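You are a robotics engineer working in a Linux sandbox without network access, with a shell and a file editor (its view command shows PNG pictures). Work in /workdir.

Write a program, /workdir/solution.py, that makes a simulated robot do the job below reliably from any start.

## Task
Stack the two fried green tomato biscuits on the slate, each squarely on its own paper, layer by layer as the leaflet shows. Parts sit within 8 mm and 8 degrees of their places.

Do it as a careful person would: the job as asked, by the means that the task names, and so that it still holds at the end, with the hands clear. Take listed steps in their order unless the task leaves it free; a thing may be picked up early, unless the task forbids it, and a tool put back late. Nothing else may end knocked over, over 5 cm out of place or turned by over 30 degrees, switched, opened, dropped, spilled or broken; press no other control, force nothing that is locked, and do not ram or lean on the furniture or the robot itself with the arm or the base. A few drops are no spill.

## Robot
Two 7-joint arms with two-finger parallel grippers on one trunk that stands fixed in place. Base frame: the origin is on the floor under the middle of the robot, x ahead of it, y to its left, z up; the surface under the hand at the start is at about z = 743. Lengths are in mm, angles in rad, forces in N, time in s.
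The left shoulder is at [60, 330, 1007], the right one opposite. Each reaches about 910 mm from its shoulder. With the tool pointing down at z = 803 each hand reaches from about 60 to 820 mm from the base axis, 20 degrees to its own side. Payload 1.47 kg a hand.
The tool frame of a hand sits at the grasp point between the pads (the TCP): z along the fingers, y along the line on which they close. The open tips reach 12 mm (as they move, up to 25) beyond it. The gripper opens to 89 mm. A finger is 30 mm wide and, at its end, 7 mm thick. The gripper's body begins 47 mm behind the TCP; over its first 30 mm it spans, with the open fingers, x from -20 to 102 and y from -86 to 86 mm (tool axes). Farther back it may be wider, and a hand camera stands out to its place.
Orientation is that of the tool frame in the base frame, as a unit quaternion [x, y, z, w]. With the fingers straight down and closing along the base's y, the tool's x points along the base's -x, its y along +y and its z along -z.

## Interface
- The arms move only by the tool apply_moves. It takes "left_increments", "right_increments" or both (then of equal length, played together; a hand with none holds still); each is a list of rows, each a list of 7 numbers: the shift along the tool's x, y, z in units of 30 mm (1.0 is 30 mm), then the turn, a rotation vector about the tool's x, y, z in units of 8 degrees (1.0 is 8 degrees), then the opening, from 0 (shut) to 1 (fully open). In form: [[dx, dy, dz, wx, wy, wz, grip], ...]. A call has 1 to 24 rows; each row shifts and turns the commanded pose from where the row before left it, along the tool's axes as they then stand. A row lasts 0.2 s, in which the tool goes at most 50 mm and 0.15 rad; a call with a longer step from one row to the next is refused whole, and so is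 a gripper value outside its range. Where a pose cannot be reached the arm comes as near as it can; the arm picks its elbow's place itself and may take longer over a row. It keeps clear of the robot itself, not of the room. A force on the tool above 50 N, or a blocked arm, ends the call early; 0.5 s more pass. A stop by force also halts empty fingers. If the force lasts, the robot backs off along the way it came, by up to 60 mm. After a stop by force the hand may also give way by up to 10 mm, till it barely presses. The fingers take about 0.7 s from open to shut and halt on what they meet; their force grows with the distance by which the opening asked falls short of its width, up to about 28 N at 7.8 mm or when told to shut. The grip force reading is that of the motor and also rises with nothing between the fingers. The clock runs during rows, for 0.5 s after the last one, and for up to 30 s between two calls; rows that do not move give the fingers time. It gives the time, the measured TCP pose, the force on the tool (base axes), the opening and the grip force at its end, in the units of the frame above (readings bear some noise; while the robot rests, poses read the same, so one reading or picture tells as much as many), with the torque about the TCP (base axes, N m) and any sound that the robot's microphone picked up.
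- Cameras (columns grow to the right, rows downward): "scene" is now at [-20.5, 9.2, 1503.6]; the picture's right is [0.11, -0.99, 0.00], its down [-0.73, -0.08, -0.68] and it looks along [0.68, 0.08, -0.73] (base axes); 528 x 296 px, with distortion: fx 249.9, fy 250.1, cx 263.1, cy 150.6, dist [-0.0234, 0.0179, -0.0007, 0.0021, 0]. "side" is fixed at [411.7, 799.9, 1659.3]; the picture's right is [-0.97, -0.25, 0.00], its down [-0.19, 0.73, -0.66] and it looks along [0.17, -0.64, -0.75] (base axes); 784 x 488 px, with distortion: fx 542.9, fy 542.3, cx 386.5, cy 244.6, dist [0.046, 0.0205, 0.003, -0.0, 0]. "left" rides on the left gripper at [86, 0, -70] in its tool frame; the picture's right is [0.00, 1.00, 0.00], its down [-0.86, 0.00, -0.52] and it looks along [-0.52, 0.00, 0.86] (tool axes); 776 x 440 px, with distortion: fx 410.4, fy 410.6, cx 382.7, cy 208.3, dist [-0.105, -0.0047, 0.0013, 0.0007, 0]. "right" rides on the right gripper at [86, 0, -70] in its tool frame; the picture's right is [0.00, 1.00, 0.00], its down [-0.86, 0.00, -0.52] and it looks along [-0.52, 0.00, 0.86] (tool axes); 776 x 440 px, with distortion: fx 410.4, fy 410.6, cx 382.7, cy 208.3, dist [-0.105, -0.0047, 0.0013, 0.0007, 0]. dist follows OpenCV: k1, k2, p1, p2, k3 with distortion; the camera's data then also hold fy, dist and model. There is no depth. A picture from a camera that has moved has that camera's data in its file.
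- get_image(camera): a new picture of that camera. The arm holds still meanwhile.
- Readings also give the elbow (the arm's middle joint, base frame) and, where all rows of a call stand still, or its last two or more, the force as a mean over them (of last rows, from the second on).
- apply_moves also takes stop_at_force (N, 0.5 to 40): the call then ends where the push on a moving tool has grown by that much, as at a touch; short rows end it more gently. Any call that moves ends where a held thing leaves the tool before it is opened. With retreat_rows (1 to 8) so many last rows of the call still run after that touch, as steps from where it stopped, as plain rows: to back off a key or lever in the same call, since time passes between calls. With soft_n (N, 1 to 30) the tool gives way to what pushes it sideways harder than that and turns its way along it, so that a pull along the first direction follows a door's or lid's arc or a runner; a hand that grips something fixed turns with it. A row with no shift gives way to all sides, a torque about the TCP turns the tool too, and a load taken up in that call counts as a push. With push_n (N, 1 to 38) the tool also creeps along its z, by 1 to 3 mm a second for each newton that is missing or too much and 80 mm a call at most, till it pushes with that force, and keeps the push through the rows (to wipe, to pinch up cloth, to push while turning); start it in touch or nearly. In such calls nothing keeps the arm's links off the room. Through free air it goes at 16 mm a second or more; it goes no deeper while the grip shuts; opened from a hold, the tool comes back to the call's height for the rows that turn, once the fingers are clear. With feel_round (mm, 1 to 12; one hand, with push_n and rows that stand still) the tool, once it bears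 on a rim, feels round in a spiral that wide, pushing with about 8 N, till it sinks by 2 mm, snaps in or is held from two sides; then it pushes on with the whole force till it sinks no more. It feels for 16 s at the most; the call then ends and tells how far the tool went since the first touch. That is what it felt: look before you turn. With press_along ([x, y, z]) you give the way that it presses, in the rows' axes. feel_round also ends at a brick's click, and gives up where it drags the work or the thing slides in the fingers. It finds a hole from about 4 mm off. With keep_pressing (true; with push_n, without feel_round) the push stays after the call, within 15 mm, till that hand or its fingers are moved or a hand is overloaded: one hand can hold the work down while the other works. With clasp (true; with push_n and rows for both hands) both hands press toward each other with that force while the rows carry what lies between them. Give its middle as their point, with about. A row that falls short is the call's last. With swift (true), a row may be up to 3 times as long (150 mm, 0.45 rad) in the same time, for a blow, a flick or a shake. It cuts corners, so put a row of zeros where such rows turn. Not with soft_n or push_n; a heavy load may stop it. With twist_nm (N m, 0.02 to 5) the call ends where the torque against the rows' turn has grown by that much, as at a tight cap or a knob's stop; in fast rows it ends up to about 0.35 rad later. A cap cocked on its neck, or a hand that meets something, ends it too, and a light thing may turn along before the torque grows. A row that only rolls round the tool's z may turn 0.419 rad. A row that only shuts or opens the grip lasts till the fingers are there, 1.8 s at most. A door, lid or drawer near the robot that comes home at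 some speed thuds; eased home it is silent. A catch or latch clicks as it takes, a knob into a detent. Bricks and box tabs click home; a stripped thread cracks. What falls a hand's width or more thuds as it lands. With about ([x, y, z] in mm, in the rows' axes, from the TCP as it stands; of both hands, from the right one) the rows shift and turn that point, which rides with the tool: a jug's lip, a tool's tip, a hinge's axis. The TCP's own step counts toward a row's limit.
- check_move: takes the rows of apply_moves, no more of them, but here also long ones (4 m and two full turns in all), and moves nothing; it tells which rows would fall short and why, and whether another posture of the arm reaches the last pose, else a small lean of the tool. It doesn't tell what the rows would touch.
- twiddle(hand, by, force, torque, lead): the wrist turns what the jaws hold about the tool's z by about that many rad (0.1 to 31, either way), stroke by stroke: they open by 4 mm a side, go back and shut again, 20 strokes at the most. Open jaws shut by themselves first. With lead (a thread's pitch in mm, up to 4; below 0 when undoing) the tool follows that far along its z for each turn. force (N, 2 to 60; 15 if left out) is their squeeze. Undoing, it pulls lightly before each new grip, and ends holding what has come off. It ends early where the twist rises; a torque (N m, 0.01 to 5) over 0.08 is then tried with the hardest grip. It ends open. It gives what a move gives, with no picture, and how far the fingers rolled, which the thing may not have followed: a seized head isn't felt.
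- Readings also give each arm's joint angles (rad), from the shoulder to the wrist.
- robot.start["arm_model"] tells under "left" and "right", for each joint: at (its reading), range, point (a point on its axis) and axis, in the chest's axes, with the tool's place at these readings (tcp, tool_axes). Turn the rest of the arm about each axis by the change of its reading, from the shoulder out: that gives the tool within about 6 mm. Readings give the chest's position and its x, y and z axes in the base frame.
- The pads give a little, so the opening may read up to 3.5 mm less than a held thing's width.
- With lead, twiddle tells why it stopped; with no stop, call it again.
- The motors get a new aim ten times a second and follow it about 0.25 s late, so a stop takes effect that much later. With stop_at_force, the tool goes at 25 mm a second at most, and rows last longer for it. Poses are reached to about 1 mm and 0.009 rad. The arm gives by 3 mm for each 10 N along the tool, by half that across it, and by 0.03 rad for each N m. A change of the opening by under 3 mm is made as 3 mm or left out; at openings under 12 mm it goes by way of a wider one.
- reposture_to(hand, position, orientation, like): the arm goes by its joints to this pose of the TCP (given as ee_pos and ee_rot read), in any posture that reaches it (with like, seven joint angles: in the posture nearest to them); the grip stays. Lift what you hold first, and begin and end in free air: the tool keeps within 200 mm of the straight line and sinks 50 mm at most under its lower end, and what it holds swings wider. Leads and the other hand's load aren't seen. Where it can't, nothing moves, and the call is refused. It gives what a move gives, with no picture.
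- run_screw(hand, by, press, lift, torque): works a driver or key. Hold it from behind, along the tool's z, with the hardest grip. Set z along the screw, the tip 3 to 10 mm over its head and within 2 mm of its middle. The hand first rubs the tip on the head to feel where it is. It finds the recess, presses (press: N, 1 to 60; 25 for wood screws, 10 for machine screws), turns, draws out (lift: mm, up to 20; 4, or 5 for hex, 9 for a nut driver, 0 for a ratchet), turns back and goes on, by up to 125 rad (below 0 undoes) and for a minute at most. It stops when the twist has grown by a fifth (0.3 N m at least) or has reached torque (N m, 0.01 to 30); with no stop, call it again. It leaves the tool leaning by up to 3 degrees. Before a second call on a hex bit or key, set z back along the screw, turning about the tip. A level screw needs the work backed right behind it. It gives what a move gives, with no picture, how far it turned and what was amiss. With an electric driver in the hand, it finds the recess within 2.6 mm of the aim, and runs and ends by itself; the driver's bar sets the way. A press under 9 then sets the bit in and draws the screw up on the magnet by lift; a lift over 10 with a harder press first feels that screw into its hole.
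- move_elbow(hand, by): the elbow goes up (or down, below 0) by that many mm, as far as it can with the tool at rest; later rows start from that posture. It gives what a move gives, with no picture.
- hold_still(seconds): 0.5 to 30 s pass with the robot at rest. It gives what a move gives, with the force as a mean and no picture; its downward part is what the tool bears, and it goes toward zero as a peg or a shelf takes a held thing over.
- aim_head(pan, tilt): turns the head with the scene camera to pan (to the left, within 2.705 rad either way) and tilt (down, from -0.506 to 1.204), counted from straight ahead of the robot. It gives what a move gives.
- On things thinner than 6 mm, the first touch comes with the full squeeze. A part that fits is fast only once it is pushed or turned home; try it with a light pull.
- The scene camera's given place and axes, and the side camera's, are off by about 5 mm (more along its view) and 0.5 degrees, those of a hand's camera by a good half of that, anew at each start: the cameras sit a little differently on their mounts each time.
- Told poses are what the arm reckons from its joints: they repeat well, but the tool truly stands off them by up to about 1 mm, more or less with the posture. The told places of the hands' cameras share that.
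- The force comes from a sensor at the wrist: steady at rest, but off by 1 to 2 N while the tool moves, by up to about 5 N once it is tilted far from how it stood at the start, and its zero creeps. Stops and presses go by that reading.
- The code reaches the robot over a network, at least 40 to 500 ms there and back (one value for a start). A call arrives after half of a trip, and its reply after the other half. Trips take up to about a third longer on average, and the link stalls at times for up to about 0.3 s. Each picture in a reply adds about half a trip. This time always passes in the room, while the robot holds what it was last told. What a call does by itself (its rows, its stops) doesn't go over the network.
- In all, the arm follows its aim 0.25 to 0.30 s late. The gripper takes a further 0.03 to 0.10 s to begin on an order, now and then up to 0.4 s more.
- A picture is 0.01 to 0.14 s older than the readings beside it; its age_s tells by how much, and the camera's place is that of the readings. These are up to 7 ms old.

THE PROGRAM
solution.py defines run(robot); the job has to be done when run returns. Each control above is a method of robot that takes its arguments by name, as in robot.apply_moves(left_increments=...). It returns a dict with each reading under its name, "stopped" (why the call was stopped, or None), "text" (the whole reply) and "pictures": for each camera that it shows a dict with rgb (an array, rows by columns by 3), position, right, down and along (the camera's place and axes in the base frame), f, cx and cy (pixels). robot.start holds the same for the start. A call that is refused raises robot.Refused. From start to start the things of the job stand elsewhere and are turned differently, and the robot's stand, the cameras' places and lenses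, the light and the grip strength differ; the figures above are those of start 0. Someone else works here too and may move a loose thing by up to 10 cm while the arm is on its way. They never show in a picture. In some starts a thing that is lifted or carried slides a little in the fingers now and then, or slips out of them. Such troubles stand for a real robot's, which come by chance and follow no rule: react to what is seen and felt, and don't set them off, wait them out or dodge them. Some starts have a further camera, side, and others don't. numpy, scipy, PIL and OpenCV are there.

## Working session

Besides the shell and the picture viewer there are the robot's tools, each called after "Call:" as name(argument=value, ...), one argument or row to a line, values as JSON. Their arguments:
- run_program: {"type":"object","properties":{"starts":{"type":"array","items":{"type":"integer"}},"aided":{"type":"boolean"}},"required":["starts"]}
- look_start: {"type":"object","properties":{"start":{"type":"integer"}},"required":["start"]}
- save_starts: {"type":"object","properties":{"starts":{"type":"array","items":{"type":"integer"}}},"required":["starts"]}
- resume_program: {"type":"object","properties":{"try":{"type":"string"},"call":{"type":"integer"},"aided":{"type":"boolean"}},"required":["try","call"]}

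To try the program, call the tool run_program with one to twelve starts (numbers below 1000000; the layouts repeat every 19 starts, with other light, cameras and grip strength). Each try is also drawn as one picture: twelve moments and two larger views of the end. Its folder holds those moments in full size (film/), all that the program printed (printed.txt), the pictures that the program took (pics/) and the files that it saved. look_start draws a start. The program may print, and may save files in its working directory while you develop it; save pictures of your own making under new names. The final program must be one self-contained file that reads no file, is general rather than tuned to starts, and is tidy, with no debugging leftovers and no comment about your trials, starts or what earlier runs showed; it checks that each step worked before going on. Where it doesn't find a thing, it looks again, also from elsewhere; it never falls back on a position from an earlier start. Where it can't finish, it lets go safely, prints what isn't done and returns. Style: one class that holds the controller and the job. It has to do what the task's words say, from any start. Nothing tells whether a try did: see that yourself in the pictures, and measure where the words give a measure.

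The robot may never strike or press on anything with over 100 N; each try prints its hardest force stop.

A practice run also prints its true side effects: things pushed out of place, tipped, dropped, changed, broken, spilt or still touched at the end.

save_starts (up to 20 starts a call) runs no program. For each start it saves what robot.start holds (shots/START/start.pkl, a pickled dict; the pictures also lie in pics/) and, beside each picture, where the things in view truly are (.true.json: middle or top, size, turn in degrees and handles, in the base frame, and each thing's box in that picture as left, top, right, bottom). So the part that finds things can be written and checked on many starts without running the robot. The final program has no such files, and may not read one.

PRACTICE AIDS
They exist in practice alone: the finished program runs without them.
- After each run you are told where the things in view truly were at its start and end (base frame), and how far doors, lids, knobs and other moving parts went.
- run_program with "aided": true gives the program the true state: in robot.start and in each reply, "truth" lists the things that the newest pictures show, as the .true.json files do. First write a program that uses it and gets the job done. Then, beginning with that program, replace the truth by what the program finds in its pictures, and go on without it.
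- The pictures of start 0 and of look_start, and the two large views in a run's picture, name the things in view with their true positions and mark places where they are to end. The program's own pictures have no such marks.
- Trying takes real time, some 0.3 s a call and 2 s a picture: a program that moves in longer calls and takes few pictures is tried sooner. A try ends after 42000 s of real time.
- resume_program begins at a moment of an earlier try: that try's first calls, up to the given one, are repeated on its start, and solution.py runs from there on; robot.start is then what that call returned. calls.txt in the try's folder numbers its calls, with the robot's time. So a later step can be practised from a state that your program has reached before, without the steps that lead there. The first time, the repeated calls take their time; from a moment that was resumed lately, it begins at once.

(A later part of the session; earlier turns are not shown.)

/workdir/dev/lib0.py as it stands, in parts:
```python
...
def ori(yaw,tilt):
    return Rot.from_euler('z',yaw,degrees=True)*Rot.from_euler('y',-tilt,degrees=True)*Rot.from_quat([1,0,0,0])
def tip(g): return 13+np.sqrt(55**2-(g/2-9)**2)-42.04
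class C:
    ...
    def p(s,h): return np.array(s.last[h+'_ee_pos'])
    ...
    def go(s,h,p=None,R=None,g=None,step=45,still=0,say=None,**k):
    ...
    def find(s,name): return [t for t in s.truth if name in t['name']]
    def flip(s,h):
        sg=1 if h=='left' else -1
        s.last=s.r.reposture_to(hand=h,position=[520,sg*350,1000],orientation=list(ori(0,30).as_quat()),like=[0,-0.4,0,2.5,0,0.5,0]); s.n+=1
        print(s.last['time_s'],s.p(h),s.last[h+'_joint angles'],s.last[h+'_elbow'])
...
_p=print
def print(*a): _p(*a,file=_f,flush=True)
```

Call:
run_program(
  starts=[12,112],
  aided=true,
)

```text
start 12: the program ran to its end; ended at 385 s after 317 calls; force stops 0; side effects: none; picture: runs/012_start12/film.png
truly, at the start (base frame, mm): serving slate middle [637.0, 77.0, 741.0], turned -154.0 degrees; biscuit bottom middle [550.0, 372.0, 746.0], turned 104.0 degrees; sausage patty middle [568.0, -232.0, 746.0], turned -80.0 degrees; fried green tomato middle [553.0, -147.0, 746.0], turned -80.0 degrees; pimento cheese round middle [710.0, -119.0, 745.0], turned -80.0 degrees; biscuit top middle [736.0, 360.0, 749.0], turned -89.0 degrees; biscuit bottom middle [578.0, 270.0, 746.0], turned -89.0 degrees; fried green tomato middle [725.0, -204.0, 746.0], turned -80.0 degrees; ripe tomato round middle [639.0, -176.0, 745.0], turned -80.0 degrees; egg round middle [657.0, 315.0, 745.0], turned -89.0 degrees; biscuit top middle [738.0, 274.0, 749.0], turned -89.0 degrees; fillings pan middle [639.0, -176.0, 742.0], turned -80.0 degrees; bread pan middle [657.0, 315.0, 742.0], turned -89.0 degrees
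truly, at the end (base frame, mm): serving slate middle [637.0, 77.0, 741.0], turned -154.0 degrees; biscuit bottom middle [550.0, 372.0, 746.0], turned 104.0 degrees; sausage patty middle [568.0, -231.0, 746.0], turned -80.0 degrees; fried green tomato middle [553.0, -147.0, 746.0], turned -80.0 degrees; pimento cheese round middle [714.0, -120.0, 745.0], turned -80.0 degrees; biscuit top middle [736.0, 360.0, 749.0], turned -89.0 degrees; biscuit bottom middle [578.0, 270.0, 746.0], turned -89.0 degrees; fried green tomato middle [726.0, -203.0, 746.0], turned -80.0 degrees; ripe tomato round middle [640.0, -175.0, 745.0], turned -80.0 degrees; egg round middle [657.0, 315.0, 745.0], turned -89.0 degrees; biscuit top middle [738.0, 274.0, 749.0], turned -89.0 degrees; fillings pan middle [640.0, -175.0, 742.0], turned -80.0 degrees; biscuit leaflet middle [917.0, 81.0, 868.0], turned -88.0 degrees; bread pan middle [657.0, 315.0, 742.0], turned -89.0 degrees; checked towel middle [642.0, -544.0, 757.0], its own corners [[613.0, -537.0, 736.0], [734.0, -486.0, 736.0], [747.0, -576.0, 736.0], [502.0, -649.0, 736.0]], 23% lying open

start 112: the program ran to its end; ended at 440 s after 317 calls; force stops 0; side effects: none; picture: runs/012_start112/film.png
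truly, at the start (base frame, mm): serving slate middle [639.0, -59.0, 741.0], turned 170.0 degrees; biscuit bottom middle [599.0, 298.0, 747.0], turned -94.0 degrees; sausage patty middle [557.0, -296.0, 746.0], turned -94.0 degrees; fried green tomato middle [563.0, -210.0, 747.0], turned -94.0 degrees; pimento cheese round middle [723.0, -222.0, 745.0], turned -94.0 degrees; biscuit top middle [758.0, 287.0, 750.0], turned -94.0 degrees; biscuit bottom middle [593.0, 213.0, 747.0], turned -94.0 degrees; fried green tomato middle [716.0, -307.0, 747.0], turned -94.0 degrees; ripe tomato round middle [640.0, -259.0, 745.0], turned -94.0 degrees; egg round middle [676.0, 250.0, 746.0], turned -94.0 degrees; biscuit top middle [752.0, 201.0, 750.0], turned -94.0 degrees; bread pan middle [676.0, 250.0, 742.0], turned -94.0 degrees; fillings pan middle [640.0, -259.0, 742.0], turned -94.0 degrees; biscuit leaflet middle [902.0, -22.0, 869.0], turned -94.0 degrees
truly, at the end (base frame, mm): serving slate middle [639.0, -59.0, 741.0], turned 170.0 degrees; biscuit bottom middle [599.0, 298.0, 747.0], turned -94.0 degrees; sausage patty middle [557.0, -296.0, 746.0], turned -94.0 degrees; fried green tomato middle [563.0, -210.0, 747.0], turned -94.0 degrees; pimento cheese round middle [725.0, -221.0, 745.0], turned -94.0 degrees; biscuit top middle [758.0, 287.0, 750.0], turned -94.0 degrees; biscuit bottom middle [593.0, 213.0, 747.0], turned -94.0 degrees; fried green tomato middle [717.0, -307.0, 747.0], turned -94.0 degrees; ripe tomato round middle [640.0, -259.0, 745.0], turned -94.0 degrees; egg round middle [676.0, 250.0, 746.0], turned -94.0 degrees; biscuit top middle [752.0, 201.0, 750.0], turned -94.0 degrees; fillings pan middle [640.0, -259.0, 742.0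], turned -94.0 degrees; biscuit leaflet middle [902.0, -22.0, 869.0], turned -94.0 degrees; bread pan middle [676.0, 250.0, 742.0], turned -94.0 degrees
```

```bash
cd /workdir; for d in $(ls -d runs/* | tail -2); do echo $d; grep -E "==" $d/out.txt; done
```

```text
runs/012_start112
== dz 5 -0.6
== 0.5 0.0/1.3 0.0/0.0 0.0/0.9 0.0/0.4 0.0/0.0 -0.0
== 0.8 0.3/1.8 0.0/0.0 0.3/2.3 0.0/0.7 0.3/2.0 -0.1
== 1.1 0.3/2.5 0.3/2.7 0.3/2.6 0.3/2.7 0.3/2.1 -0.2
== 1.4 0.3/2.4 0.3/2.3 0.3/2.1 0.3/2.7 0.3/2.8 -0.2
== 2 0.3/6.2 0.3/5.3 0.3/5.6 0.3/5.9 0.3/6.0 -0.2
== 3 0.3/8.4 0.3/6.6 0.3/7.5 0.3/7.5 0.3/7.9 -0.2
== dz 3 0.8
== 0.5 0.0/0.8 0.0/0.2 0.0/1.6 0.0/0.3 0.0/0.1 0.1
== 0.8 0.0/1.8 0.0/0.2 0.0/1.5 0.0/0.6 0.0/2.1 0.1
== 1.1 0.0/3.3 0.0/2.6 0.0/3.0 0.0/3.3 0.0/2.6 0.2
== 1.4 0.0/2.4 0.0/3.0 0.0/3.3 0.0/2.6 0.0/2.7 0.2
== 2 0.3/4.8 0.3/6.4 0.3/6.8 0.3/6.6 0.3/6.7 0.2
== 3 0.3/9.4 0.3/6.6 0.3/7.4 0.3/7.5 0.3/7.6 0.3
== dz 1.5 0.9
== 0.5 0.0/0.6 0.0/0.5 0.0/2.1 0.0/0.4 0.0/0.7 0.1
== 0.8 0.0/2.1 0.0/0.6 0.0/2.1 0.0/0.2 0.0/2.2 0.2
== 1.1 0.0/2.8 0.0/2.8 0.0/2.6 0.0/2.9 0.0/2.5 0.2
== 1.4 0.0/2.9 0.0/2.2 0.0/2.2 0.0/2.4 0.0/2.5 0.2
== 2 0.3/4.4 0.3/6.3 0.3/6.5 0.3/7.0 0.3/6.9 1.1
== 3 0.3/9.2 0.3/7.9 0.3/7.7 0.3/8.3 0.3/7.7 0.3
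== dz 0.5 0.7
== 0.5 0.0/0.2 0.0/1.9 0.0/0.6 0.0/0.2 0.0/1.7 0.1
== 0.8 0.0/0.8 0.0/1.6 0.0/1.1 0.0/1.5 0.0/0.7 0.0
== 1.1 0.0/1.8 0.0/2.9 0.0/2.5 0.0/2.6 0.0/2.4 0.1
== 1.4 0.0/2.5 0.0/2.9 0.0/2.6 0.0/1.9 0.0/2.5 -0.0
== 2 0.3/4.8 0.3/6.5 0.3/6.4 0.3/6.4 0.3/6.6 0.1
== 3 0.3/9.6 0.3/7.4 0.3/9.0 0.3/6.9 0.3/9.4 0.2
== dz -0.5 0.0
== 0.5 0.0/0.4 0.0/0.4 0.0/2.4 0.0/0.2 0.0/0.0 0.1
== 0.8 0.0/1.4 0.0/0.2 0.0/1.7 0.0/0.3 0.0/2.1 0.2
== 1.1 0.0/2.2 0.0/2.3 0.0/1.8 0.0/2.3 0.0/2.7 0.2
== 1.4 0.0/2.8 0.0/2.5 0.0/2.5 0.0/2.6 0.0/2.5 0.2
== 2 0.3/4.9 0.3/6.6 0.3/6.0 0.3/6.3 0.3/6.6 -0.3
== 3 0.3/9.5 0.3/8.0 0.3/6.9 0.3/7.5 0.3/8.8 -0.2
runs/012_start12
== dz 5 0.0
== 0.5 0.8/0.5 0.8/0.0 0.8/0.6 0.8/0.1 0.8/0.1 -0.1
== 0.8 0.8/0.1 0.8/0.0 0.8/0.0 0.8/0.0 0.8/0.1 -0.1
== 1.1 0.8/0.0 0.8/0.0 0.8/0.1 0.8/0.1 0.8/0.1 -0.1
== 1.4 0.8/1.1 0.8/0.8 0.8/0.5 0.8/1.6 0.8/1.1 -0.1
== 2 0.8/3.4S 0.8/2.9 0.8/2.9 0.8/3.0 0.8/2.7 0.0
== 3 0.8/5.3 1.2/6.7 0.8/6.7 0.8/7.1 0.8/6.8 0.0
== dz 3 0.0
== 0.5 0.0/1.1 0.0/0.7 0.0/0.1 0.0/1.3 0.0/1.0 0.0
== 0.8 0.0/2.4 0.0/0.7 0.0/2.0 0.0/0.3 0.0/2.3 -0.2
== 1.1 0.0/2.1 0.0/2.3 0.0/2.6 0.0/2.6 0.0/2.7 -0.1
== 1.4 0.0/3.3 0.0/2.3 0.0/2.7 0.0/2.5 0.0/3.0 -0.1
== 2 0.4/4.0 0.4/7.2 0.4/3.8 0.4/6.4 0.4/7.2 0.0
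== 3 0.4/7.9 0.4/7.4 0.4/7.9 0.4/7.6 0.4/7.3 -0.1
== dz 1.5 0.2
== 0.5 0.0/0.4 0.0/1.5 0.0/0.6 0.0/0.4 0.0/0.2 -0.0
== 0.8 0.0/1.8 0.0/0.3 0.0/2.0 0.0/0.9 0.0/1.8 0.1
== 1.1 0.0/2.4 0.0/2.6 0.0/2.1 0.0/2.7 0.0/3.1 0.0
== 1.4 0.0/2.8 0.0/2.8 0.0/2.5 0.0/3.5 0.0/2.6 0.0
== 2 0.4/3.9 0.4/6.8 0.4/4.0 0.4/6.5 0.4/3.9 0.1
== 3 0.4/7.3 0.4/7.8 0.4/7.6 0.4/7.8 0.4/7.7 0.2
== dz 0.5 1.8
== 0.5 0.0/0.3 0.0/2.1 0.0/0.4 0.0/0.3 0.0/1.9 0.1
== 0.8 0.0/1.0 0.0/2.3 0.0/0.7 0.0/2.3 0.0/0.8 -0.0
== 1.1 0.0/2.1 0.0/2.2 0.0/2.6 0.0/2.9 0.0/2.7 0.1
== 1.4 0.0/2.6 0.0/2.6 0.0/3.2 0.0/2.7 0.0/2.6 0.0
== 2 0.4/5.2 0.4/6.6 0.4/3.8 0.4/6.1 0.4/3.4 0.1
== 3 0.4/7.7 0.4/7.1 0.4/8.0 0.4/7.9 0.4/8.0 0.7
== dz -0.5 -0.5
== 0.5 0.0/0.5 0.0/1.6 0.4/8.1 0.4/8.6 0.4/7.6 1.6
== 0.8 0.0/1.9 0.0/0.3 0.4/9.6 0.4/8.0 0.4/8.1 1.4
== 1.1 0.0/2.4 0.4/9.0 0.4/8.2 0.0/2.2 0.4/8.8 1.9
== 1.4 0.0/3.7S 0.0/2.7 0.0/3.3 0.0/3.0 0.0/3.1 0.0
== 2 0.4/4.8 0.4/10.7 0.4/5.8 0.4/3.7 0.4/6.6 0.3
== 3 0.4/7.8 0.4/7.5 0.4/7.6 0.4/7.8 0.4/7.7 0.6
```

```bash
cd /workdir; grep -E "^(152|154|155|156) " runs/010_start112/out.txt | cut -c1-150;  grep -E "^(142|144|145|146) " runs/008_start12/out.txt runs/010_start99/out.txt -h| cut -c1-150; cat > dev/e7.py <<'E'
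def run(robot):
    c=C(robot); h='right'; c.g[h]=48.9
    def sh(L,t): _p(t,L[h+'_ee_pos'][2],L[h+'_finger_gap'],L[h+'_gripper_force'],L.get(h+'_mean force'),L[h+'_wrist_torque'],'S' if L['stopped'] else '')
    sh(c.last,'start')
    sh(robot.hold_still(seconds=1),'hold');sh(robot.hold_still(seconds=2),'hold')
    sh(c.go(h,still=3),'rows')
    for k in range(5): sh(c.go(h,c.p(h)+[0,0,.6],still=2),'up')
E
cat dev/lib0.py dev/e7.py > solution.py
```

```text
152  right t 216.3 p [ 722.8 -221.4  788. ] err [-0.2  0.6 -0.6] 0.45 F [0.2, 0.6, -0.2] g 64 64.0 0.0  
154 down right t 219.1 p [ 723.2 -222.2  769.1] err [ 0.2 -0.2 -0.5] 0.17 F [0.0, 0.4, -0.6] g 64 64.0 0.1  
155  right t 220.4 p [ 723.3 -222.1  769.2] err [0.1 0.1 0.1] 0.0 F [0.2, 0.4, -0.9] g 52.3 52.1 0.0  [[0.0, 0.36, -0.72]]
156 grip cheese right t 221.6 p [ 723.2 -222.1  769.4] err [-0.1  0.   0.2] 0.11 F [0.1, 0.4, -0.4] g 48.9 49.3 23.9  [[-0.12, 0.33, -0.51]]
142  right t 186.3 p [ 710.4 -118.4  786.9] err [ 0.4  0.6 -0.7] 0.45 F [0.2, 0.3, 0.2] g 64 63.6 0.2  
144 down right t 188.0 p [ 710.  -118.2  768.8] err [0.  0.8 0.2] 0.3 F [0.2, 0.2, 0.1] g 64 63.6 0.0  
145  right t 189.0 p [ 710.  -118.2  768.7] err [ 0.   0.  -0.1] 0.03 F [0.1, 0.2, 0.0] g 53 52.4 0.1  [[0.15, 0.2, 0.08]]
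146 grip cheese right t 190.1 p [ 709.9 -118.2  768.9] err [-0.1  0.   0.2] 0.11 F [-0.2, 0.1, 0.4] g 48.6 49.2 24.9  [[0.03, 0.17, 0.27]]
142  right t 193.1 p [ 731.9 -120.8  788.6] err [-0.1  1.2 -0. ] 0.36 F [0.2, 0.9, 0.4] g 64 64.0 0.1  
144 down right t 194.9 p [ 731.7 -121.6  769.3] err [-0.3  0.4 -0.3] 0.08 F [-0.4, 1.2, -0.3] g 64 64.0 0.0  
145  right t 196.0 p [ 731.7 -121.7  769.4] err [ 0.  -0.1  0.1] 0.0 F [-0.4, 1.1, -0.3] g 52.3 52.0 0.1  [[-0.4, 1.08, -0.34]]
146 grip cheese right t 197.7 p [ 731.6 -121.8  769.6] err [-0.1 -0.1  0.2] 0.0 F [-0.6, 1.2, -0.3] g 48.9 50.0 1.9 stopped in row 2 (right hand): the
```

Call:
resume_program(
  try="010_start112",
  call=156,
)

```text
start 112: the program ran to its end; ended at 234 s after 8 calls; force stops 0; side effects: stack foot0 broken; stack cheese0 is still touched; picture: runs/013_start112/film.png
truly, at the start (base frame, mm): serving slate middle [639.0, -59.0, 741.0], turned 170.0 degrees; biscuit bottom middle [599.0, 298.0, 747.0], turned -94.0 degrees; sausage patty middle [557.0, -296.0, 746.0], turned -94.0 degrees; fried green tomato middle [563.0, -210.0, 747.0], turned -94.0 degrees; pimento cheese round middle [723.0, -222.0, 745.0], turned -94.0 degrees; biscuit top middle [758.0, 287.0, 750.0], turned -94.0 degrees; biscuit bottom middle [593.0, 213.0, 747.0], turned -94.0 degrees; fried green tomato middle [716.0, -307.0, 747.0], turned -94.0 degrees; ripe tomato round middle [640.0, -259.0, 745.0], turned -94.0 degrees; egg round middle [676.0, 250.0, 746.0], turned -94.0 degrees; biscuit top middle [752.0, 201.0, 750.0], turned -94.0 degrees; bread pan middle [676.0, 250.0, 742.0], turned -94.0 degrees; fillings pan middle [640.0, -259.0, 742.0], turned -94.0 degrees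; biscuit leaflet middle [902.0, -22.0, 869.0], turned -94.0 degrees
truly, at the end (base frame, mm): serving slate middle [639.0, -59.0, 741.0], turned 170.0 degrees; biscuit bottom middle [-7131.0, 4877.0, -59997.0], turned -94.0 degrees; sausage patty middle [695.0, -70.0, 753.0], turned -68.0 degrees; fried green tomato middle [582.0, -50.0, 768.0], turned -62.0 degrees; pimento cheese round middle [723.0, -222.0, 748.0], turned -94.0 degrees; biscuit top middle [758.0, 287.0, 750.0], turned -94.0 degrees; biscuit bottom middle [583.0, -49.0, 754.0], turned -154.0 degrees; fried green tomato middle [696.0, -70.0, 767.0], turned -68.0 degrees; ripe tomato round middle [582.0, -49.0, 780.0], turned -62.0 degrees; egg round middle [583.0, -49.0, 792.0], turned -126.0 degrees; biscuit top middle [752.0, 201.0, 750.0], turned -94.0 degrees; fillings pan middle [640.0, -259.0, 742.0], turned -94.0 degrees; biscuit leaflet middle [902.0, -22.0, 869.0], turned -94.0 degrees; bread pan middle [676.0, 250.0, 742.0], turned -94.0 degrees; checked towel middle [578.0, -605.0, 758.0], its own corners [[551.0, -595.0, 737.0], [676.0, -555.0, 737.0], [680.0, -646.0, 737.0], [429.0, -695.0, 737.0]], 23% lying open
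start 769.6 49.3 24.0 [-0.12, 0.33, -0.51] [-0.08, -0.03, -0.03] 
hold 769.5 50.0 1.8 [0.01, 0.4, -0.71] [-0.08, -0.03, -0.03] 
hold 769.5 50.0 1.4 [0.02, 0.38, -0.81] [-0.07, -0.05, -0.03] 
rows 769.5 50.0 1.9 [0.06, 0.4, -0.85] [-0.07, -0.05, -0.02] S
up 769.5 50.0 2.2 [0.1, 0.37, -0.87] [-0.09, -0.05, -0.04] 
up 770.4 50.0 1.8 [-0.13, 0.57, -0.93] [-0.1, -0.06, -0.05] 
up 771.2 50.0 2.0 [-0.03, 0.3, -0.93] [-0.07, -0.03, -0.03] 
up 771.2 50.0 1.7 [0.03, 0.27, -0.97] [-0.07, -0.06, -0.04] 
up 772.3 50.0 2.4 [-0.04, 0.41, -0.84] [-0.07, -0.04, -0.03]
```

```bash
cd /workdir; cat > dev/e9.py <<'E'
def run(robot):
    c=C(robot)
    c.flip('left'); c.flip('right')
    tilt=30; a=np.radians(tilt)
    for h,name,i,D,sq,pre,N in (('right','pimento',0,50,.6,3.4,16),('right','pimento',0,50,1.5,3.4,16),('right','pimento',0,50,1.5,None,16),('right','ripe',0,55,.6,3.4,16),
          ('left','biscuit bottom',1,54,.6,3.4,20),('left','biscuit bottom',1,54,1.5,3.4,20),('left','biscuit top',0,54,1.5,3.4,20)):
        out=[]
        for k in range(N):
            t=c.find(name)[i]; x,y,_=t['centre']; z0=t['foot_top_z'][0];R=ori(t['yaw']+90,tilt)
            z=z0+1.5+tip(D-1)*np.cos(a)+15*np.sin(a)
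            c.go(h,[x,y,z+(50 if k==0 else 25)],R,g=D+14)
            t=c.find(name)[i]; x,y,_=t['centre']
            c.go(h,[x,y,z],R,step=8)
            if pre: c.go(h,g=D-sq+pre)
            L=c.go(h,g=D-sq,still=8); s='S'+L['stopped'][15:17] if L['stopped'] else ''
            out.append(f"{D-L[h+'_finger_gap']:.1f}/{L[h+'_gripper_force']}{s}")
            c.go(h,g=D+14)
            if 'biscuit' in name and len(c.find(name))<2: out.append('BROKEN'); break
        c.go(h,[x,y,z+50])
        print('==',name,sq,pre,' '.join(out))
        if out[-1]=='BROKEN' and sq<1: break
E
cat dev/lib0.py dev/e9.py > solution.py
```

```text
(no output)
```

Call:
run_program(
  starts=[5,112],
  aided=true,
)

```text
start 5: the program ran to its end; ended at 886 s after 613 calls; force stops 0; side effects: none; picture: runs/014_start5/film.png
truly, at the start (base frame, mm): serving slate middle [678.0, 22.0, 749.0], turned 104.0 degrees; biscuit bottom middle [577.0, 321.0, 754.0], turned -91.0 degrees; sausage patty middle [568.0, -275.0, 754.0], turned -91.0 degrees; fried green tomato middle [569.0, -189.0, 754.0], turned -91.0 degrees; pimento cheese round middle [729.0, -191.0, 753.0], turned -91.0 degrees; biscuit top middle [737.0, 319.0, 757.0], turned -91.0 degrees; biscuit bottom middle [576.0, 235.0, 754.0], turned -91.0 degrees; fried green tomato middle [728.0, -277.0, 754.0], turned -91.0 degrees; ripe tomato round middle [649.0, -233.0, 753.0], turned -91.0 degrees; egg round middle [656.0, 277.0, 753.0], turned -91.0 degrees; biscuit top middle [736.0, 233.0, 757.0], turned -91.0 degrees; fillings pan middle [649.0, -233.0, 750.0], turned -91.0 degrees; checked towel middle [606.0, -582.0, 766.0], its own corners [[578.0, -574.0, 744.0], [701.0, -527.0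, 744.0], [710.0, -617.0, 744.0], [462.0, -680.0, 745.0]], 23% lying open
truly, at the end (base frame, mm): serving slate middle [678.0, 22.0, 749.0], turned 104.0 degrees; biscuit bottom middle [577.0, 321.0, 754.0], turned -91.0 degrees; sausage patty middle [568.0, -275.0, 754.0], turned -91.0 degrees; fried green tomato middle [569.0, -189.0, 754.0], turned -91.0 degrees; pimento cheese round middle [731.0, -177.0, 753.0], turned -88.0 degrees; biscuit top middle [737.0, 323.0, 757.0], turned -90.0 degrees; biscuit bottom middle [577.0, 239.0, 754.0], turned -90.0 degrees; fried green tomato middle [728.0, -277.0, 754.0], turned -91.0 degrees; ripe tomato round middle [650.0, -226.0, 753.0], turned -91.0 degrees; egg round middle [656.0, 277.0, 753.0], turned -91.0 degrees; biscuit top middle [736.0, 233.0, 757.0], turned -91.0 degrees; fillings pan middle [649.0, -233.0, 750.0], turned -91.0 degrees; bread pan middle [656.0, 277.0, 750.0], turned -91.0 degrees; biscuit leaflet middle [897.0, 18.0, 876.0], turned -91.0 degrees; checked towel middle [606.0, -582.0, 766.0], its own corners [[578.0, -574.0, 744.0], [701.0, -527.0, 744.0], [710.0, -617.0, 744.0], [462.0, -680.0, 745.0]], 23% lying open

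start 112: the program ran to its end; ended at 979 s after 613 calls; force stops 0; side effects: none; picture: runs/014_start112/film.png
truly, at the start (base frame, mm): serving slate middle [639.0, -59.0, 741.0], turned 170.0 degrees; biscuit bottom middle [599.0, 298.0, 747.0], turned -94.0 degrees; sausage patty middle [557.0, -296.0, 746.0], turned -94.0 degrees; fried green tomato middle [563.0, -210.0, 747.0], turned -94.0 degrees; pimento cheese round middle [723.0, -222.0, 745.0], turned -94.0 degrees; biscuit top middle [758.0, 287.0, 750.0], turned -94.0 degrees; biscuit bottom middle [593.0, 213.0, 747.0], turned -94.0 degrees; fried green tomato middle [716.0, -307.0, 747.0], turned -94.0 degrees; ripe tomato round middle [640.0, -259.0, 745.0], turned -94.0 degrees; egg round middle [676.0, 250.0, 746.0], turned -94.0 degrees; biscuit top middle [752.0, 201.0, 750.0], turned -94.0 degrees; bread pan middle [676.0, 250.0, 742.0], turned -94.0 degrees; fillings pan middle [640.0, -259.0, 742.0], turned -94.0 degrees; biscuit leaflet middle [902.0, -22.0, 869.0], turned -94.0 degrees
truly, at the end (base frame, mm): serving slate middle [639.0, -59.0, 741.0], turned 170.0 degrees; biscuit bottom middle [592.0, 279.0, 747.0], turned -90.0 degrees; sausage patty middle [557.0, -296.0, 746.0], turned -94.0 degrees; fried green tomato middle [563.0, -210.0, 747.0], turned -94.0 degrees; pimento cheese round middle [723.0, -219.0, 745.0], turned -94.0 degrees; biscuit top middle [752.0, 259.0, 750.0], turned -93.0 degrees; biscuit bottom middle [592.0, 179.0, 747.0], turned -92.0 degrees; fried green tomato middle [716.0, -307.0, 747.0], turned -94.0 degrees; ripe tomato round middle [641.0, -256.0, 745.0], turned -94.0 degrees; egg round middle [671.0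, 235.0, 746.0], turned -90.0 degrees; biscuit top middle [751.0, 188.0, 750.0], turned -90.0 degrees; fillings pan middle [640.0, -259.0, 742.0], turned -94.0 degrees; bread pan middle [671.0, 235.0, 742.0], turned -90.0 degrees; biscuit leaflet middle [902.0, -22.0, 869.0], turned -94.0 degrees; checked towel middle [578.0, -605.0, 758.0], its own corners [[551.0, -595.0, 737.0], [676.0, -555.0, 737.0], [680.0, -646.0, 737.0], [429.0, -695.0, 737.0]], 23% lying open
```

```bash
cd /workdir; for d in $(ls -d runs/* | tail -2); do echo $d; grep -E "==" $d/out.txt; done
```

```text
runs/014_start112
== pimento 0.6 3.4 0.0/1.9 0.0/0.9 0.0/2.0 0.0/0.8 0.0/1.9 0.0/0.9 0.0/2.0 0.0/0.5 0.0/2.2 0.0/1.0 0.0/2.2 0.0/0.9 0.0/2.1 0.0/0.6 0.0/1.8 0.0/0.4
== pimento 1.5 3.4 0.0/3.5S9  0.0/3.4 0.0/3.7 0.0/3.3 0.0/3.4S8  0.0/2.8 0.0/2.8S9  0.0/3.2 0.0/3.6 0.0/2.3 0.0/3.5 0.0/3.0 0.3/6.7S7  0.0/3.5 0.0/2.9 0.0/3.2
== pimento 1.5 None 0.0/3.5 0.0/3.8 0.0/2.8 0.3/7.3S9  0.0/3.1 0.0/3.4 0.0/3.2S9  0.0/2.9 0.0/3.5S9  0.0/2.6 0.0/2.4S7  0.0/6.5S8  0.0/3.6 0.0/3.0 0.0/3.4 0.0/2.6
== ripe 0.6 3.4 0.1/0.7 0.1/0.6 1.1/0.4 0.8/0.3 0.8/0.1 0.1/1.0 0.1/0.3 0.8/0.6 0.8/0.6 0.1/0.6 0.1/0.3 0.1/0.1 0.8/0.4 0.8/0.1 0.1/0.7 0.1/1.1
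== biscuit bottom 0.6 3.4 0.1/1.9 0.1/0.5 0.1/2.1 0.1/1.1 0.1/2.2 0.1/0.7 0.1/1.8 0.1/0.7 0.1/2.3 0.1/0.6 0.1/1.9 0.1/0.6 0.1/2.4 0.1/0.5 0.1/2.0 0.1/0.5 0.1/2.9 0.1/1.0 0.1/2.4 0.1/0.7
== biscuit bottom 1.5 3.4 0.1/5.5 0.1/5.4 0.1/3.2 0.1/4.9 0.1/3.6 0.1/3.3 0.1/5.2 0.1/3.4 0.1/3.0 0.1/3.3 0.1/5.6 0.1/2.9 0.1/3.5 0.1/5.2 0.1/3.4 0.1/5.2 0.1/3.2 0.1/5.7 0.1/3.3 0.1/5.3
== biscuit top 1.5 3.4 0.1/6.2 0.1/3.2 0.1/5.0 0.1/3.1 0.1/5.6 0.1/5.7 0.1/3.4 0.1/5.8 0.1/5.4 0.1/5.5 0.1/2.8 0.1/3.6 0.1/5.5 0.1/3.0 0.1/6.0 0.1/3.4 0.1/5.3 0.1/3.1 0.1/3.3 0.1/5.8
runs/014_start5
== pimento 0.6 3.4 0.1/1.4 0.1/0.5 0.1/2.2 0.1/0.3 0.1/1.9 0.1/0.5 0.1/1.5 0.1/1.2 0.1/2.7 0.1/0.5 0.1/2.2 0.1/0.3 0.1/1.8 0.1/0.7 0.1/2.1 0.1/0.6
== pimento 1.5 3.4 0.1/3.3S9  0.1/3.0 0.1/2.4S9  0.1/2.8 0.1/2.8S7  0.3/3.2 0.1/2.5 0.1/3.3S7  0.1/3.1S7  0.3/3.6 0.1/3.6 0.1/2.8 0.3/8.1S7  0.3/8.1S9  0.3/3.8 0.1/2.9
== pimento 1.5 None 0.1/2.4 0.1/2.5S7  0.1/3.1 0.1/3.3S7  0.1/3.2 0.1/2.8S7  0.1/2.6 0.1/6.4S7  0.3/3.2 0.1/2.7 0.1/2.2 0.1/2.2S7  0.1/2.2 0.1/2.3 0.1/3.2 0.3/3.8
== ripe 0.6 3.4 0.1/0.2 0.1/0.5 0.1/0.3 0.7/1.0 0.7/0.7 0.1/0.6 0.1/0.8 0.1/0.6 0.7/0.7 0.7/0.3 0.1/0.4 0.1/0.7 0.1/0.3 0.7/1.3 0.7/0.7 0.1/0.9
== biscuit bottom 0.6 3.4 -0.1/2.4 -0.1/0.4 -0.1/2.3 -0.1/0.5 -0.1/2.4 -0.1/1.0 -0.1/2.2 -0.1/0.6 -0.1/1.5 -0.1/0.6 -0.1/2.5 -0.1/0.6 -0.1/1.9 -0.1/0.1 -0.1/2.0 -0.1/1.1 -0.1/2.0 -0.1/0.9 -0.1/2.1 -0.1/0.7
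== biscuit bottom 1.5 3.4 -0.1/5.9 -0.1/3.1 -0.1/3.5 -0.1/5.4 -0.1/3.5 -0.1/5.9 -0.1/3.7 -0.1/3.5 -0.1/5.5 -0.1/3.7 -0.1/5.4 -0.1/3.6 -0.1/3.6 -0.1/5.6 -0.1/3.2 -0.1/5.9 -0.1/3.4 -0.1/6.2 -0.1/3.3 -0.1/3.5
== biscuit top 1.5 3.4 -0.1/5.5 -0.1/4.2 -0.1/5.3 -0.1/5.7 -0.1/5.7 -0.1/3.5 -0.1/3.6 -0.1/3.3 -0.1/5.6 -0.1/3.4 -0.1/3.3 -0.1/3.6 -0.1/3.9 -0.1/3.2 -0.1/5.4 -0.1/3.1 -0.1/3.3 -0.1/3.7 -0.1/3.6 -0.1/3.5
```

```bash
cd /workdir && ls && ls dev runs && cat dev/lib0.py && cat dev/e5.py
```

```text
dev
m_scene0.png
m_scene1.png
m_side0.png
m_side1.png
mont.py
pics
runs
shots
solution.py
start0
tr.py
v.png
dev:
e1.py
e2.py
e3.py
e4.py
e5.py
e6.py
e7.py
e8.py
e9.py
lib0.py

runs:
002_start0
003_start0
004_start0
005_start0
006_start5
007_start5
008_start1
008_start12
008_start22
009_start0
009_start1
009_start5
009_start7
010_start100
010_start101
010_start104
010_start109
010_start110
010_start112
010_start95
010_start99
011_start112
012_start112
012_start12
013_start112
014_start112
014_start5
import numpy as np, json
from scipy.spatial.transform import Rotation as Rot
SH={'left':np.array([60,330.]),'right':np.array([60,-330.])}
def ori(yaw,tilt):
    return Rot.from_euler('z',yaw,degrees=True)*Rot.from_euler('y',-tilt,degrees=True)*Rot.from_quat([1,0,0,0])
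def tip(g): return 13+np.sqrt(55**2-(g/2-9)**2)-42.04
class C:
    def __init__(s,robot):
        s.r=robot; s.last=robot.start
        s.g={'left':89,'right':89}; s.T={}; s.n=0; s.log=[]
        s.truth=robot.start.get('truth')
    def p(s,h): return np.array(s.last[h+'_ee_pos'])
    def R(s,h): return Rot.from_quat(s.last[h+'_ee_rot'])
    def go(s,h,p=None,R=None,g=None,step=45,still=0,say=None,**k):
        p0,R0=s.p(h),s.R(h)
        p=p0 if p is None else np.array(p,float); R=R0 if R is None else R
        if g is not None: s.g[h]=g
        w=(R0.inv()*R).as_rotvec(); d=p-p0
        n=int(max(1,np.ceil(np.linalg.norm(d)/step),np.ceil(np.linalg.norm(w)/0.13)))
        rows=[]
        for i in range(n):
            Ri=R0*Rot.from_rotvec(w*i/n)
            rows.append([*(Ri.inv().apply(d/n)/30),*(np.degrees(w/n)/8),s.g[h]/89])
        rows+=[[0]*6+[s.g[h]/89]]*still
        for i in range(0,len(rows),24):
            s.last=s.r.apply_moves(**{h+'_increments':rows[i:i+24]},**k); s.n+=1
            if s.last['stopped']: break
        s.truth=s.last.get('truth') or s.truth
        L=s.last
        print(s.n,say or '',h,'t',L['time_s'],'p',s.p(h),'err',(s.p(h)-p).round(1),round(np.degrees((s.R(h).inv()*R).magnitude()),2),'F',L[h+'_wrist_force'],'g',round(s.g[h],1),L[h+'_finger_gap'],L[h+'_gripper_force'],(L["stopped"] or "")[:70],[ L[k] for k in L if 'sound' in k or h+'_mean' in k] or '')
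        if not L['stopped'] and np.linalg.norm(s.p(h)-p)>15: raise RuntimeError('short')
        return L
    def pic(s,cam):
        r=s.r.get_image(camera=cam); s.n+=1
        s.truth=r.get('truth') or s.truth
        s.log.append((s.n,cam,s.truth,{k:v for k,v in s.last.items() if '_ee_' in k or 'gap' in k})); json.dump(s.log,open('log.json','w'))
        return r['pictures'][cam]
    def find(s,name): return [t for t in s.truth if name in t['name']]
    def flip(s,h):
        sg=1 if h=='left' else -1
        s.last=s.r.reposture_to(hand=h,position=[520,sg*350,1000],orientation=list(ori(0,30).as_quat()),like=[0,-0.4,0,2.5,0,0.5,0]); s.n+=1
        print(s.last['time_s'],s.p(h),s.last[h+'_joint angles'],s.last[h+'_elbow'])
_f=open('out.txt','w')
_p=print
def print(*a): _p(*a,file=_f,flush=True)
K={'bottom':('biscuit bottom',54,14,1.1),'top':('biscuit top',54,20,1.1),'egg':('egg',54,12,1.1),'sausage':('sausage',52,13,1.2),'green':('fried',57,14,1.1),'ripe':('ripe',55,11,0.7),'cheese':('pimento',50,11,1.1)}
STEPS=[('bottom','red'),('bottom','blue'),('green','blue'),('sausage','red'),('ripe','blue'),('green','red'),('egg','blue'),('cheese','red'),('top','red'),('top','blue')]
def run(robot):
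    c=C(robot)
    c.flip('left'); c.flip('right')
    tilt=30;a=np.radians(tilt)
    def head(h,p): d=np.array(p[:2])-SH[h]; return np.degrees(np.arctan2(d[1],d[0]))
    def u(yaw): return np.array([np.cos(np.radians(yaw)),np.sin(np.radians(yaw))])
    def park(h): c.go(h,[480,400 if h=='left' else -400,1000],ori(0,30))
    def state(tag): print('## ',tag,[(t['name'][:11],[int(v) for v in t['centre']],t['tilt']) for t in c.truth if 'tilt' in t])
    for h,sg in(('left',1),('right',-1)):
        for x,y in((520,330),(700,330),(620,60)):
            c.go(h,[x,sg*y,1020],ori(0,30)); c.pic(h)
        park(h)
    c.pic('scene')
    sl=c.find('slate')[0]; zt=sl['foot_top_z'][0]; H={'red':11,'blue':11}
    known=list(c.truth); prev=None
    def paper(col):
        sl=c.find('slate')[0]; return np.array(sl['centre'][:2])+u(sl['yaw'])*57*(1 if col=='blue' else -1)
    for kind,col in STEPS:
      name,D,T,sq=K[kind]
      h='left' if kind in('bottom','top','egg') else 'right'
      if prev and prev!=h: park(prev)
      prev=h
      for attempt in range(3):
        sc=np.array(sl['centre'][:2])
        if attempt==0:
            t=[t for t in known if name in t['name']][0]; known.remove(t)
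            p=np.array(t['centre'][:2])
        else: p=c.p(h)[:2]
        for k in range(3):
            yaw=head(h,p)*.5
            c.go(h,[*(p-40*u(yaw)),zt+150],ori(yaw,tilt),g=89); c.pic(h)
            t=min(c.find(name),key=lambda t:np.linalg.norm(np.array(t['centre'][:2])-p)); q=np.array(t['centre'][:2])
            if np.linalg.norm(q-p)>3: print('!! moved',kind,p,q,t['tilt'],c.n)
            p=q
            pans=[b for b in c.find(' pan') if np.linalg.norm(np.array(b['centre'][:2])-p)<230]
            if pans:
                b=pans[0]; by=b['yaw']+90; lx=(p-b['centre'][:2])@u(by); ly=(p-b['centre'][:2])@u(by+90)
                yaw=by
                if 52<ly<100: yaw=by-(38 if lx<-95 else 70)
                if 100<ly<148 and lx>-160: yaw=by-70
            R=ori(yaw,tilt); z0=t['foot_top_z'][0]
            low=lambda g: tip(g)*np.cos(a)+15*np.sin(a)
            c.go(h,[*p,z0+T+12+low(D+14)],R,g=D+14); c.pic(h)
            t=min(c.find(name),key=lambda t:np.linalg.norm(np.array(t['centre'][:2])-p)); q=np.array(t['centre'][:2])
            if np.linalg.norm(q-p)<3: break
            print('!! moved late',kind,p,q,c.n); p=q
        c.go(h,[*p,z0+1.5+low(D-sq)],R,step=5,stop_at_force=3,say='down')
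        c.go(h,g=D-sq+3.4)
        c.go(h,g=D-sq,still=1,say='grip '+kind)
        off=c.p(h)[2]-z0
        zc=zt+max(30,max(H.values())+8)+off
        L=c.go(h,[*p,zc],R,step=10,say='lift')
        tgt=paper(col) if c.find('slate') else sc; yaw=head(h,tgt); R=ori(yaw,tilt)
        def held():
            t=min(c.find(name),key=lambda t:np.linalg.norm(np.array(t['centre'])-c.p(h)))
            d=np.array(t['centre'])-c.p(h); print('   held',kind,d.round(1),round(c.p(h)[2]-t['foot_top_z'][0]-off,1),t['tilt'])
            return d if np.linalg.norm(d)<40 else None
        if not L['stopped']: L=c.go(h,[*(tgt-70*u(yaw)),max(zc,zt+H[col]+95)],R,step=25,say='carry')
        c.pic(h); d=held()
        if d is None: print('!! lost',kind,c.n); state('lost'); continue
        sl=c.find('slate')[0]
        if np.linalg.norm(sc-sl['centre'][:2])>3: print('!! slate moved',sc,sl,c.n)
        tgt=paper(col)
        L=c.go(h,[*(tgt-d[:2]),zt+H[col]+off+12],R,step=20,say='hover')
        c.pic(h); d=held()
        if d is None: print('!! lost',kind,c.n); state('lost'); continue
        c.go(h,[*(paper(col)-d[:2]),zt+H[col]+off-.5],R,step=3,stop_at_force=3,say='place')
        c.go(h,g=D+14)
        c.go(h,c.p(h)+[0,0,40],step=20)
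        c.go(h,[*(tgt-40*u(yaw)),zt+H[col]+140],R,g=89); c.pic(h)
        t=min(c.find(name),key=lambda t:np.linalg.norm(np.array(t['centre'][:2])-tgt))
        print('== placed',kind,(np.array(t['centre'][:2])-paper(col)).round(1),t['foot_top_z'],t['tilt'],zt+H[col])
        H[col]+=T
        break
    park(h); c.pic('scene')
```

```bash
cd /workdir && ls runs/010_start95 runs/010_start95/pics | head -150 && cat mont.py tr.py && cat runs/010_start95/pics/001*.json
```

```text
runs/010_start95:
calls.txt
film
film.png
log.json
out.txt
pics
printed.txt
solution.py

runs/010_start95/pics:
000_left.json
000_left.png
000_right.json
000_right.png
000_scene.json
000_scene.png
000_side.json
000_side.png
005_left.json
005_left.png
007_left.json
007_left.png
010_left.json
010_left.png
013_right.json
013_right.png
016_right.json
016_right.png
018_right.json
018_right.png
021_scene.json
021_scene.png
023_left.json
023_left.png
025_left.json
025_left.png
033_left.json
033_left.png
036_left.json
036_left.png
042_left.json
042_left.png
045_left.json
045_left.png
047_left.json
047_left.png
054_left.json
054_left.png
057_left.json
057_left.png
063_left.json
063_left.png
067_right.json
067_right.png
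069_right.json
069_right.png
076_right.json
076_right.png
079_right.json
079_right.png
085_right.json
085_right.png
087_right.json
087_right.png
090_right.json
090_right.png
097_right.json
097_right.png
100_right.json
100_right.png
106_right.json
106_right.png
108_right.json
108_right.png
110_right.json
110_right.png
118_right.json
118_right.png
120_right.json
120_right.png
126_right.json
126_right.png
128_right.json
128_right.png
130_right.json
130_right.png
137_right.json
137_right.png
139_right.json
139_right.png
145_right.json
145_right.png
149_left.json
149_left.png
151_left.json
151_left.png
158_left.json
158_left.png
160_left.json
160_left.png
165_left.json
165_left.png
169_right.json
169_right.png
171_right.json
171_right.png
178_right.json
178_right.png
180_right.json
180_right.png
185_right.json
185_right.png
189_left.json
189_left.png
191_left.json
191_left.png
198_left.json
198_left.png
200_left.json
200_left.png
205_left.json
205_left.png
208_left.json
208_left.png
210_left.json
210_left.png
216_left.json
216_left.png
219_left.json
219_left.png
224_left.json
224_left.png
226_scene.json
226_scene.png
import sys
from PIL import Image
c=int(sys.argv[1]); sc=float(sys.argv[2]); fs=sys.argv[3:]
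ims=[Image.open(f).convert('RGB') for f in fs]
ims=[i.resize((int(i.width*sc),int(i.height*sc)),Image.LANCZOS) for i in ims]
w=max(i.width for i in ims);h=max(i.height for i in ims)
M=Image.new('RGB',(w*c,h*((len(ims)+c-1)//c)))
for k,i in enumerate(ims): M.paste(i,(k%c*w,k//c*h))
M.save('v.png')
import json,glob,pickle
def truth(s):
    T={}
    for f in glob.glob(f'shots/{s}/pics/*.true.json'):
        for t in json.load(open(f))['things']:
            T[(t['name'],tuple(t['centre']))]=t
    return sorted(T.values(),key=lambda t:t['name'])
if __name__=='__main__':
  for s in range(20):
    d=pickle.load(open(f'shots/{s}/start.pkl','rb'))
    print('==',s,d['left_ee_pos'],d['right_ee_pos'],d['left_ee_rot'],d['right_ee_rot'],d['head pan, tilt'],list(d['pictures']))
    for t in truth(s): print('  ',t['name'],t['centre'],t.get('size'),t.get('yaw'),t.get('foot_top_z'), t.get('tilt') or '')cat: 'runs/010_start95/pics/001*.json': No such file or directory
```

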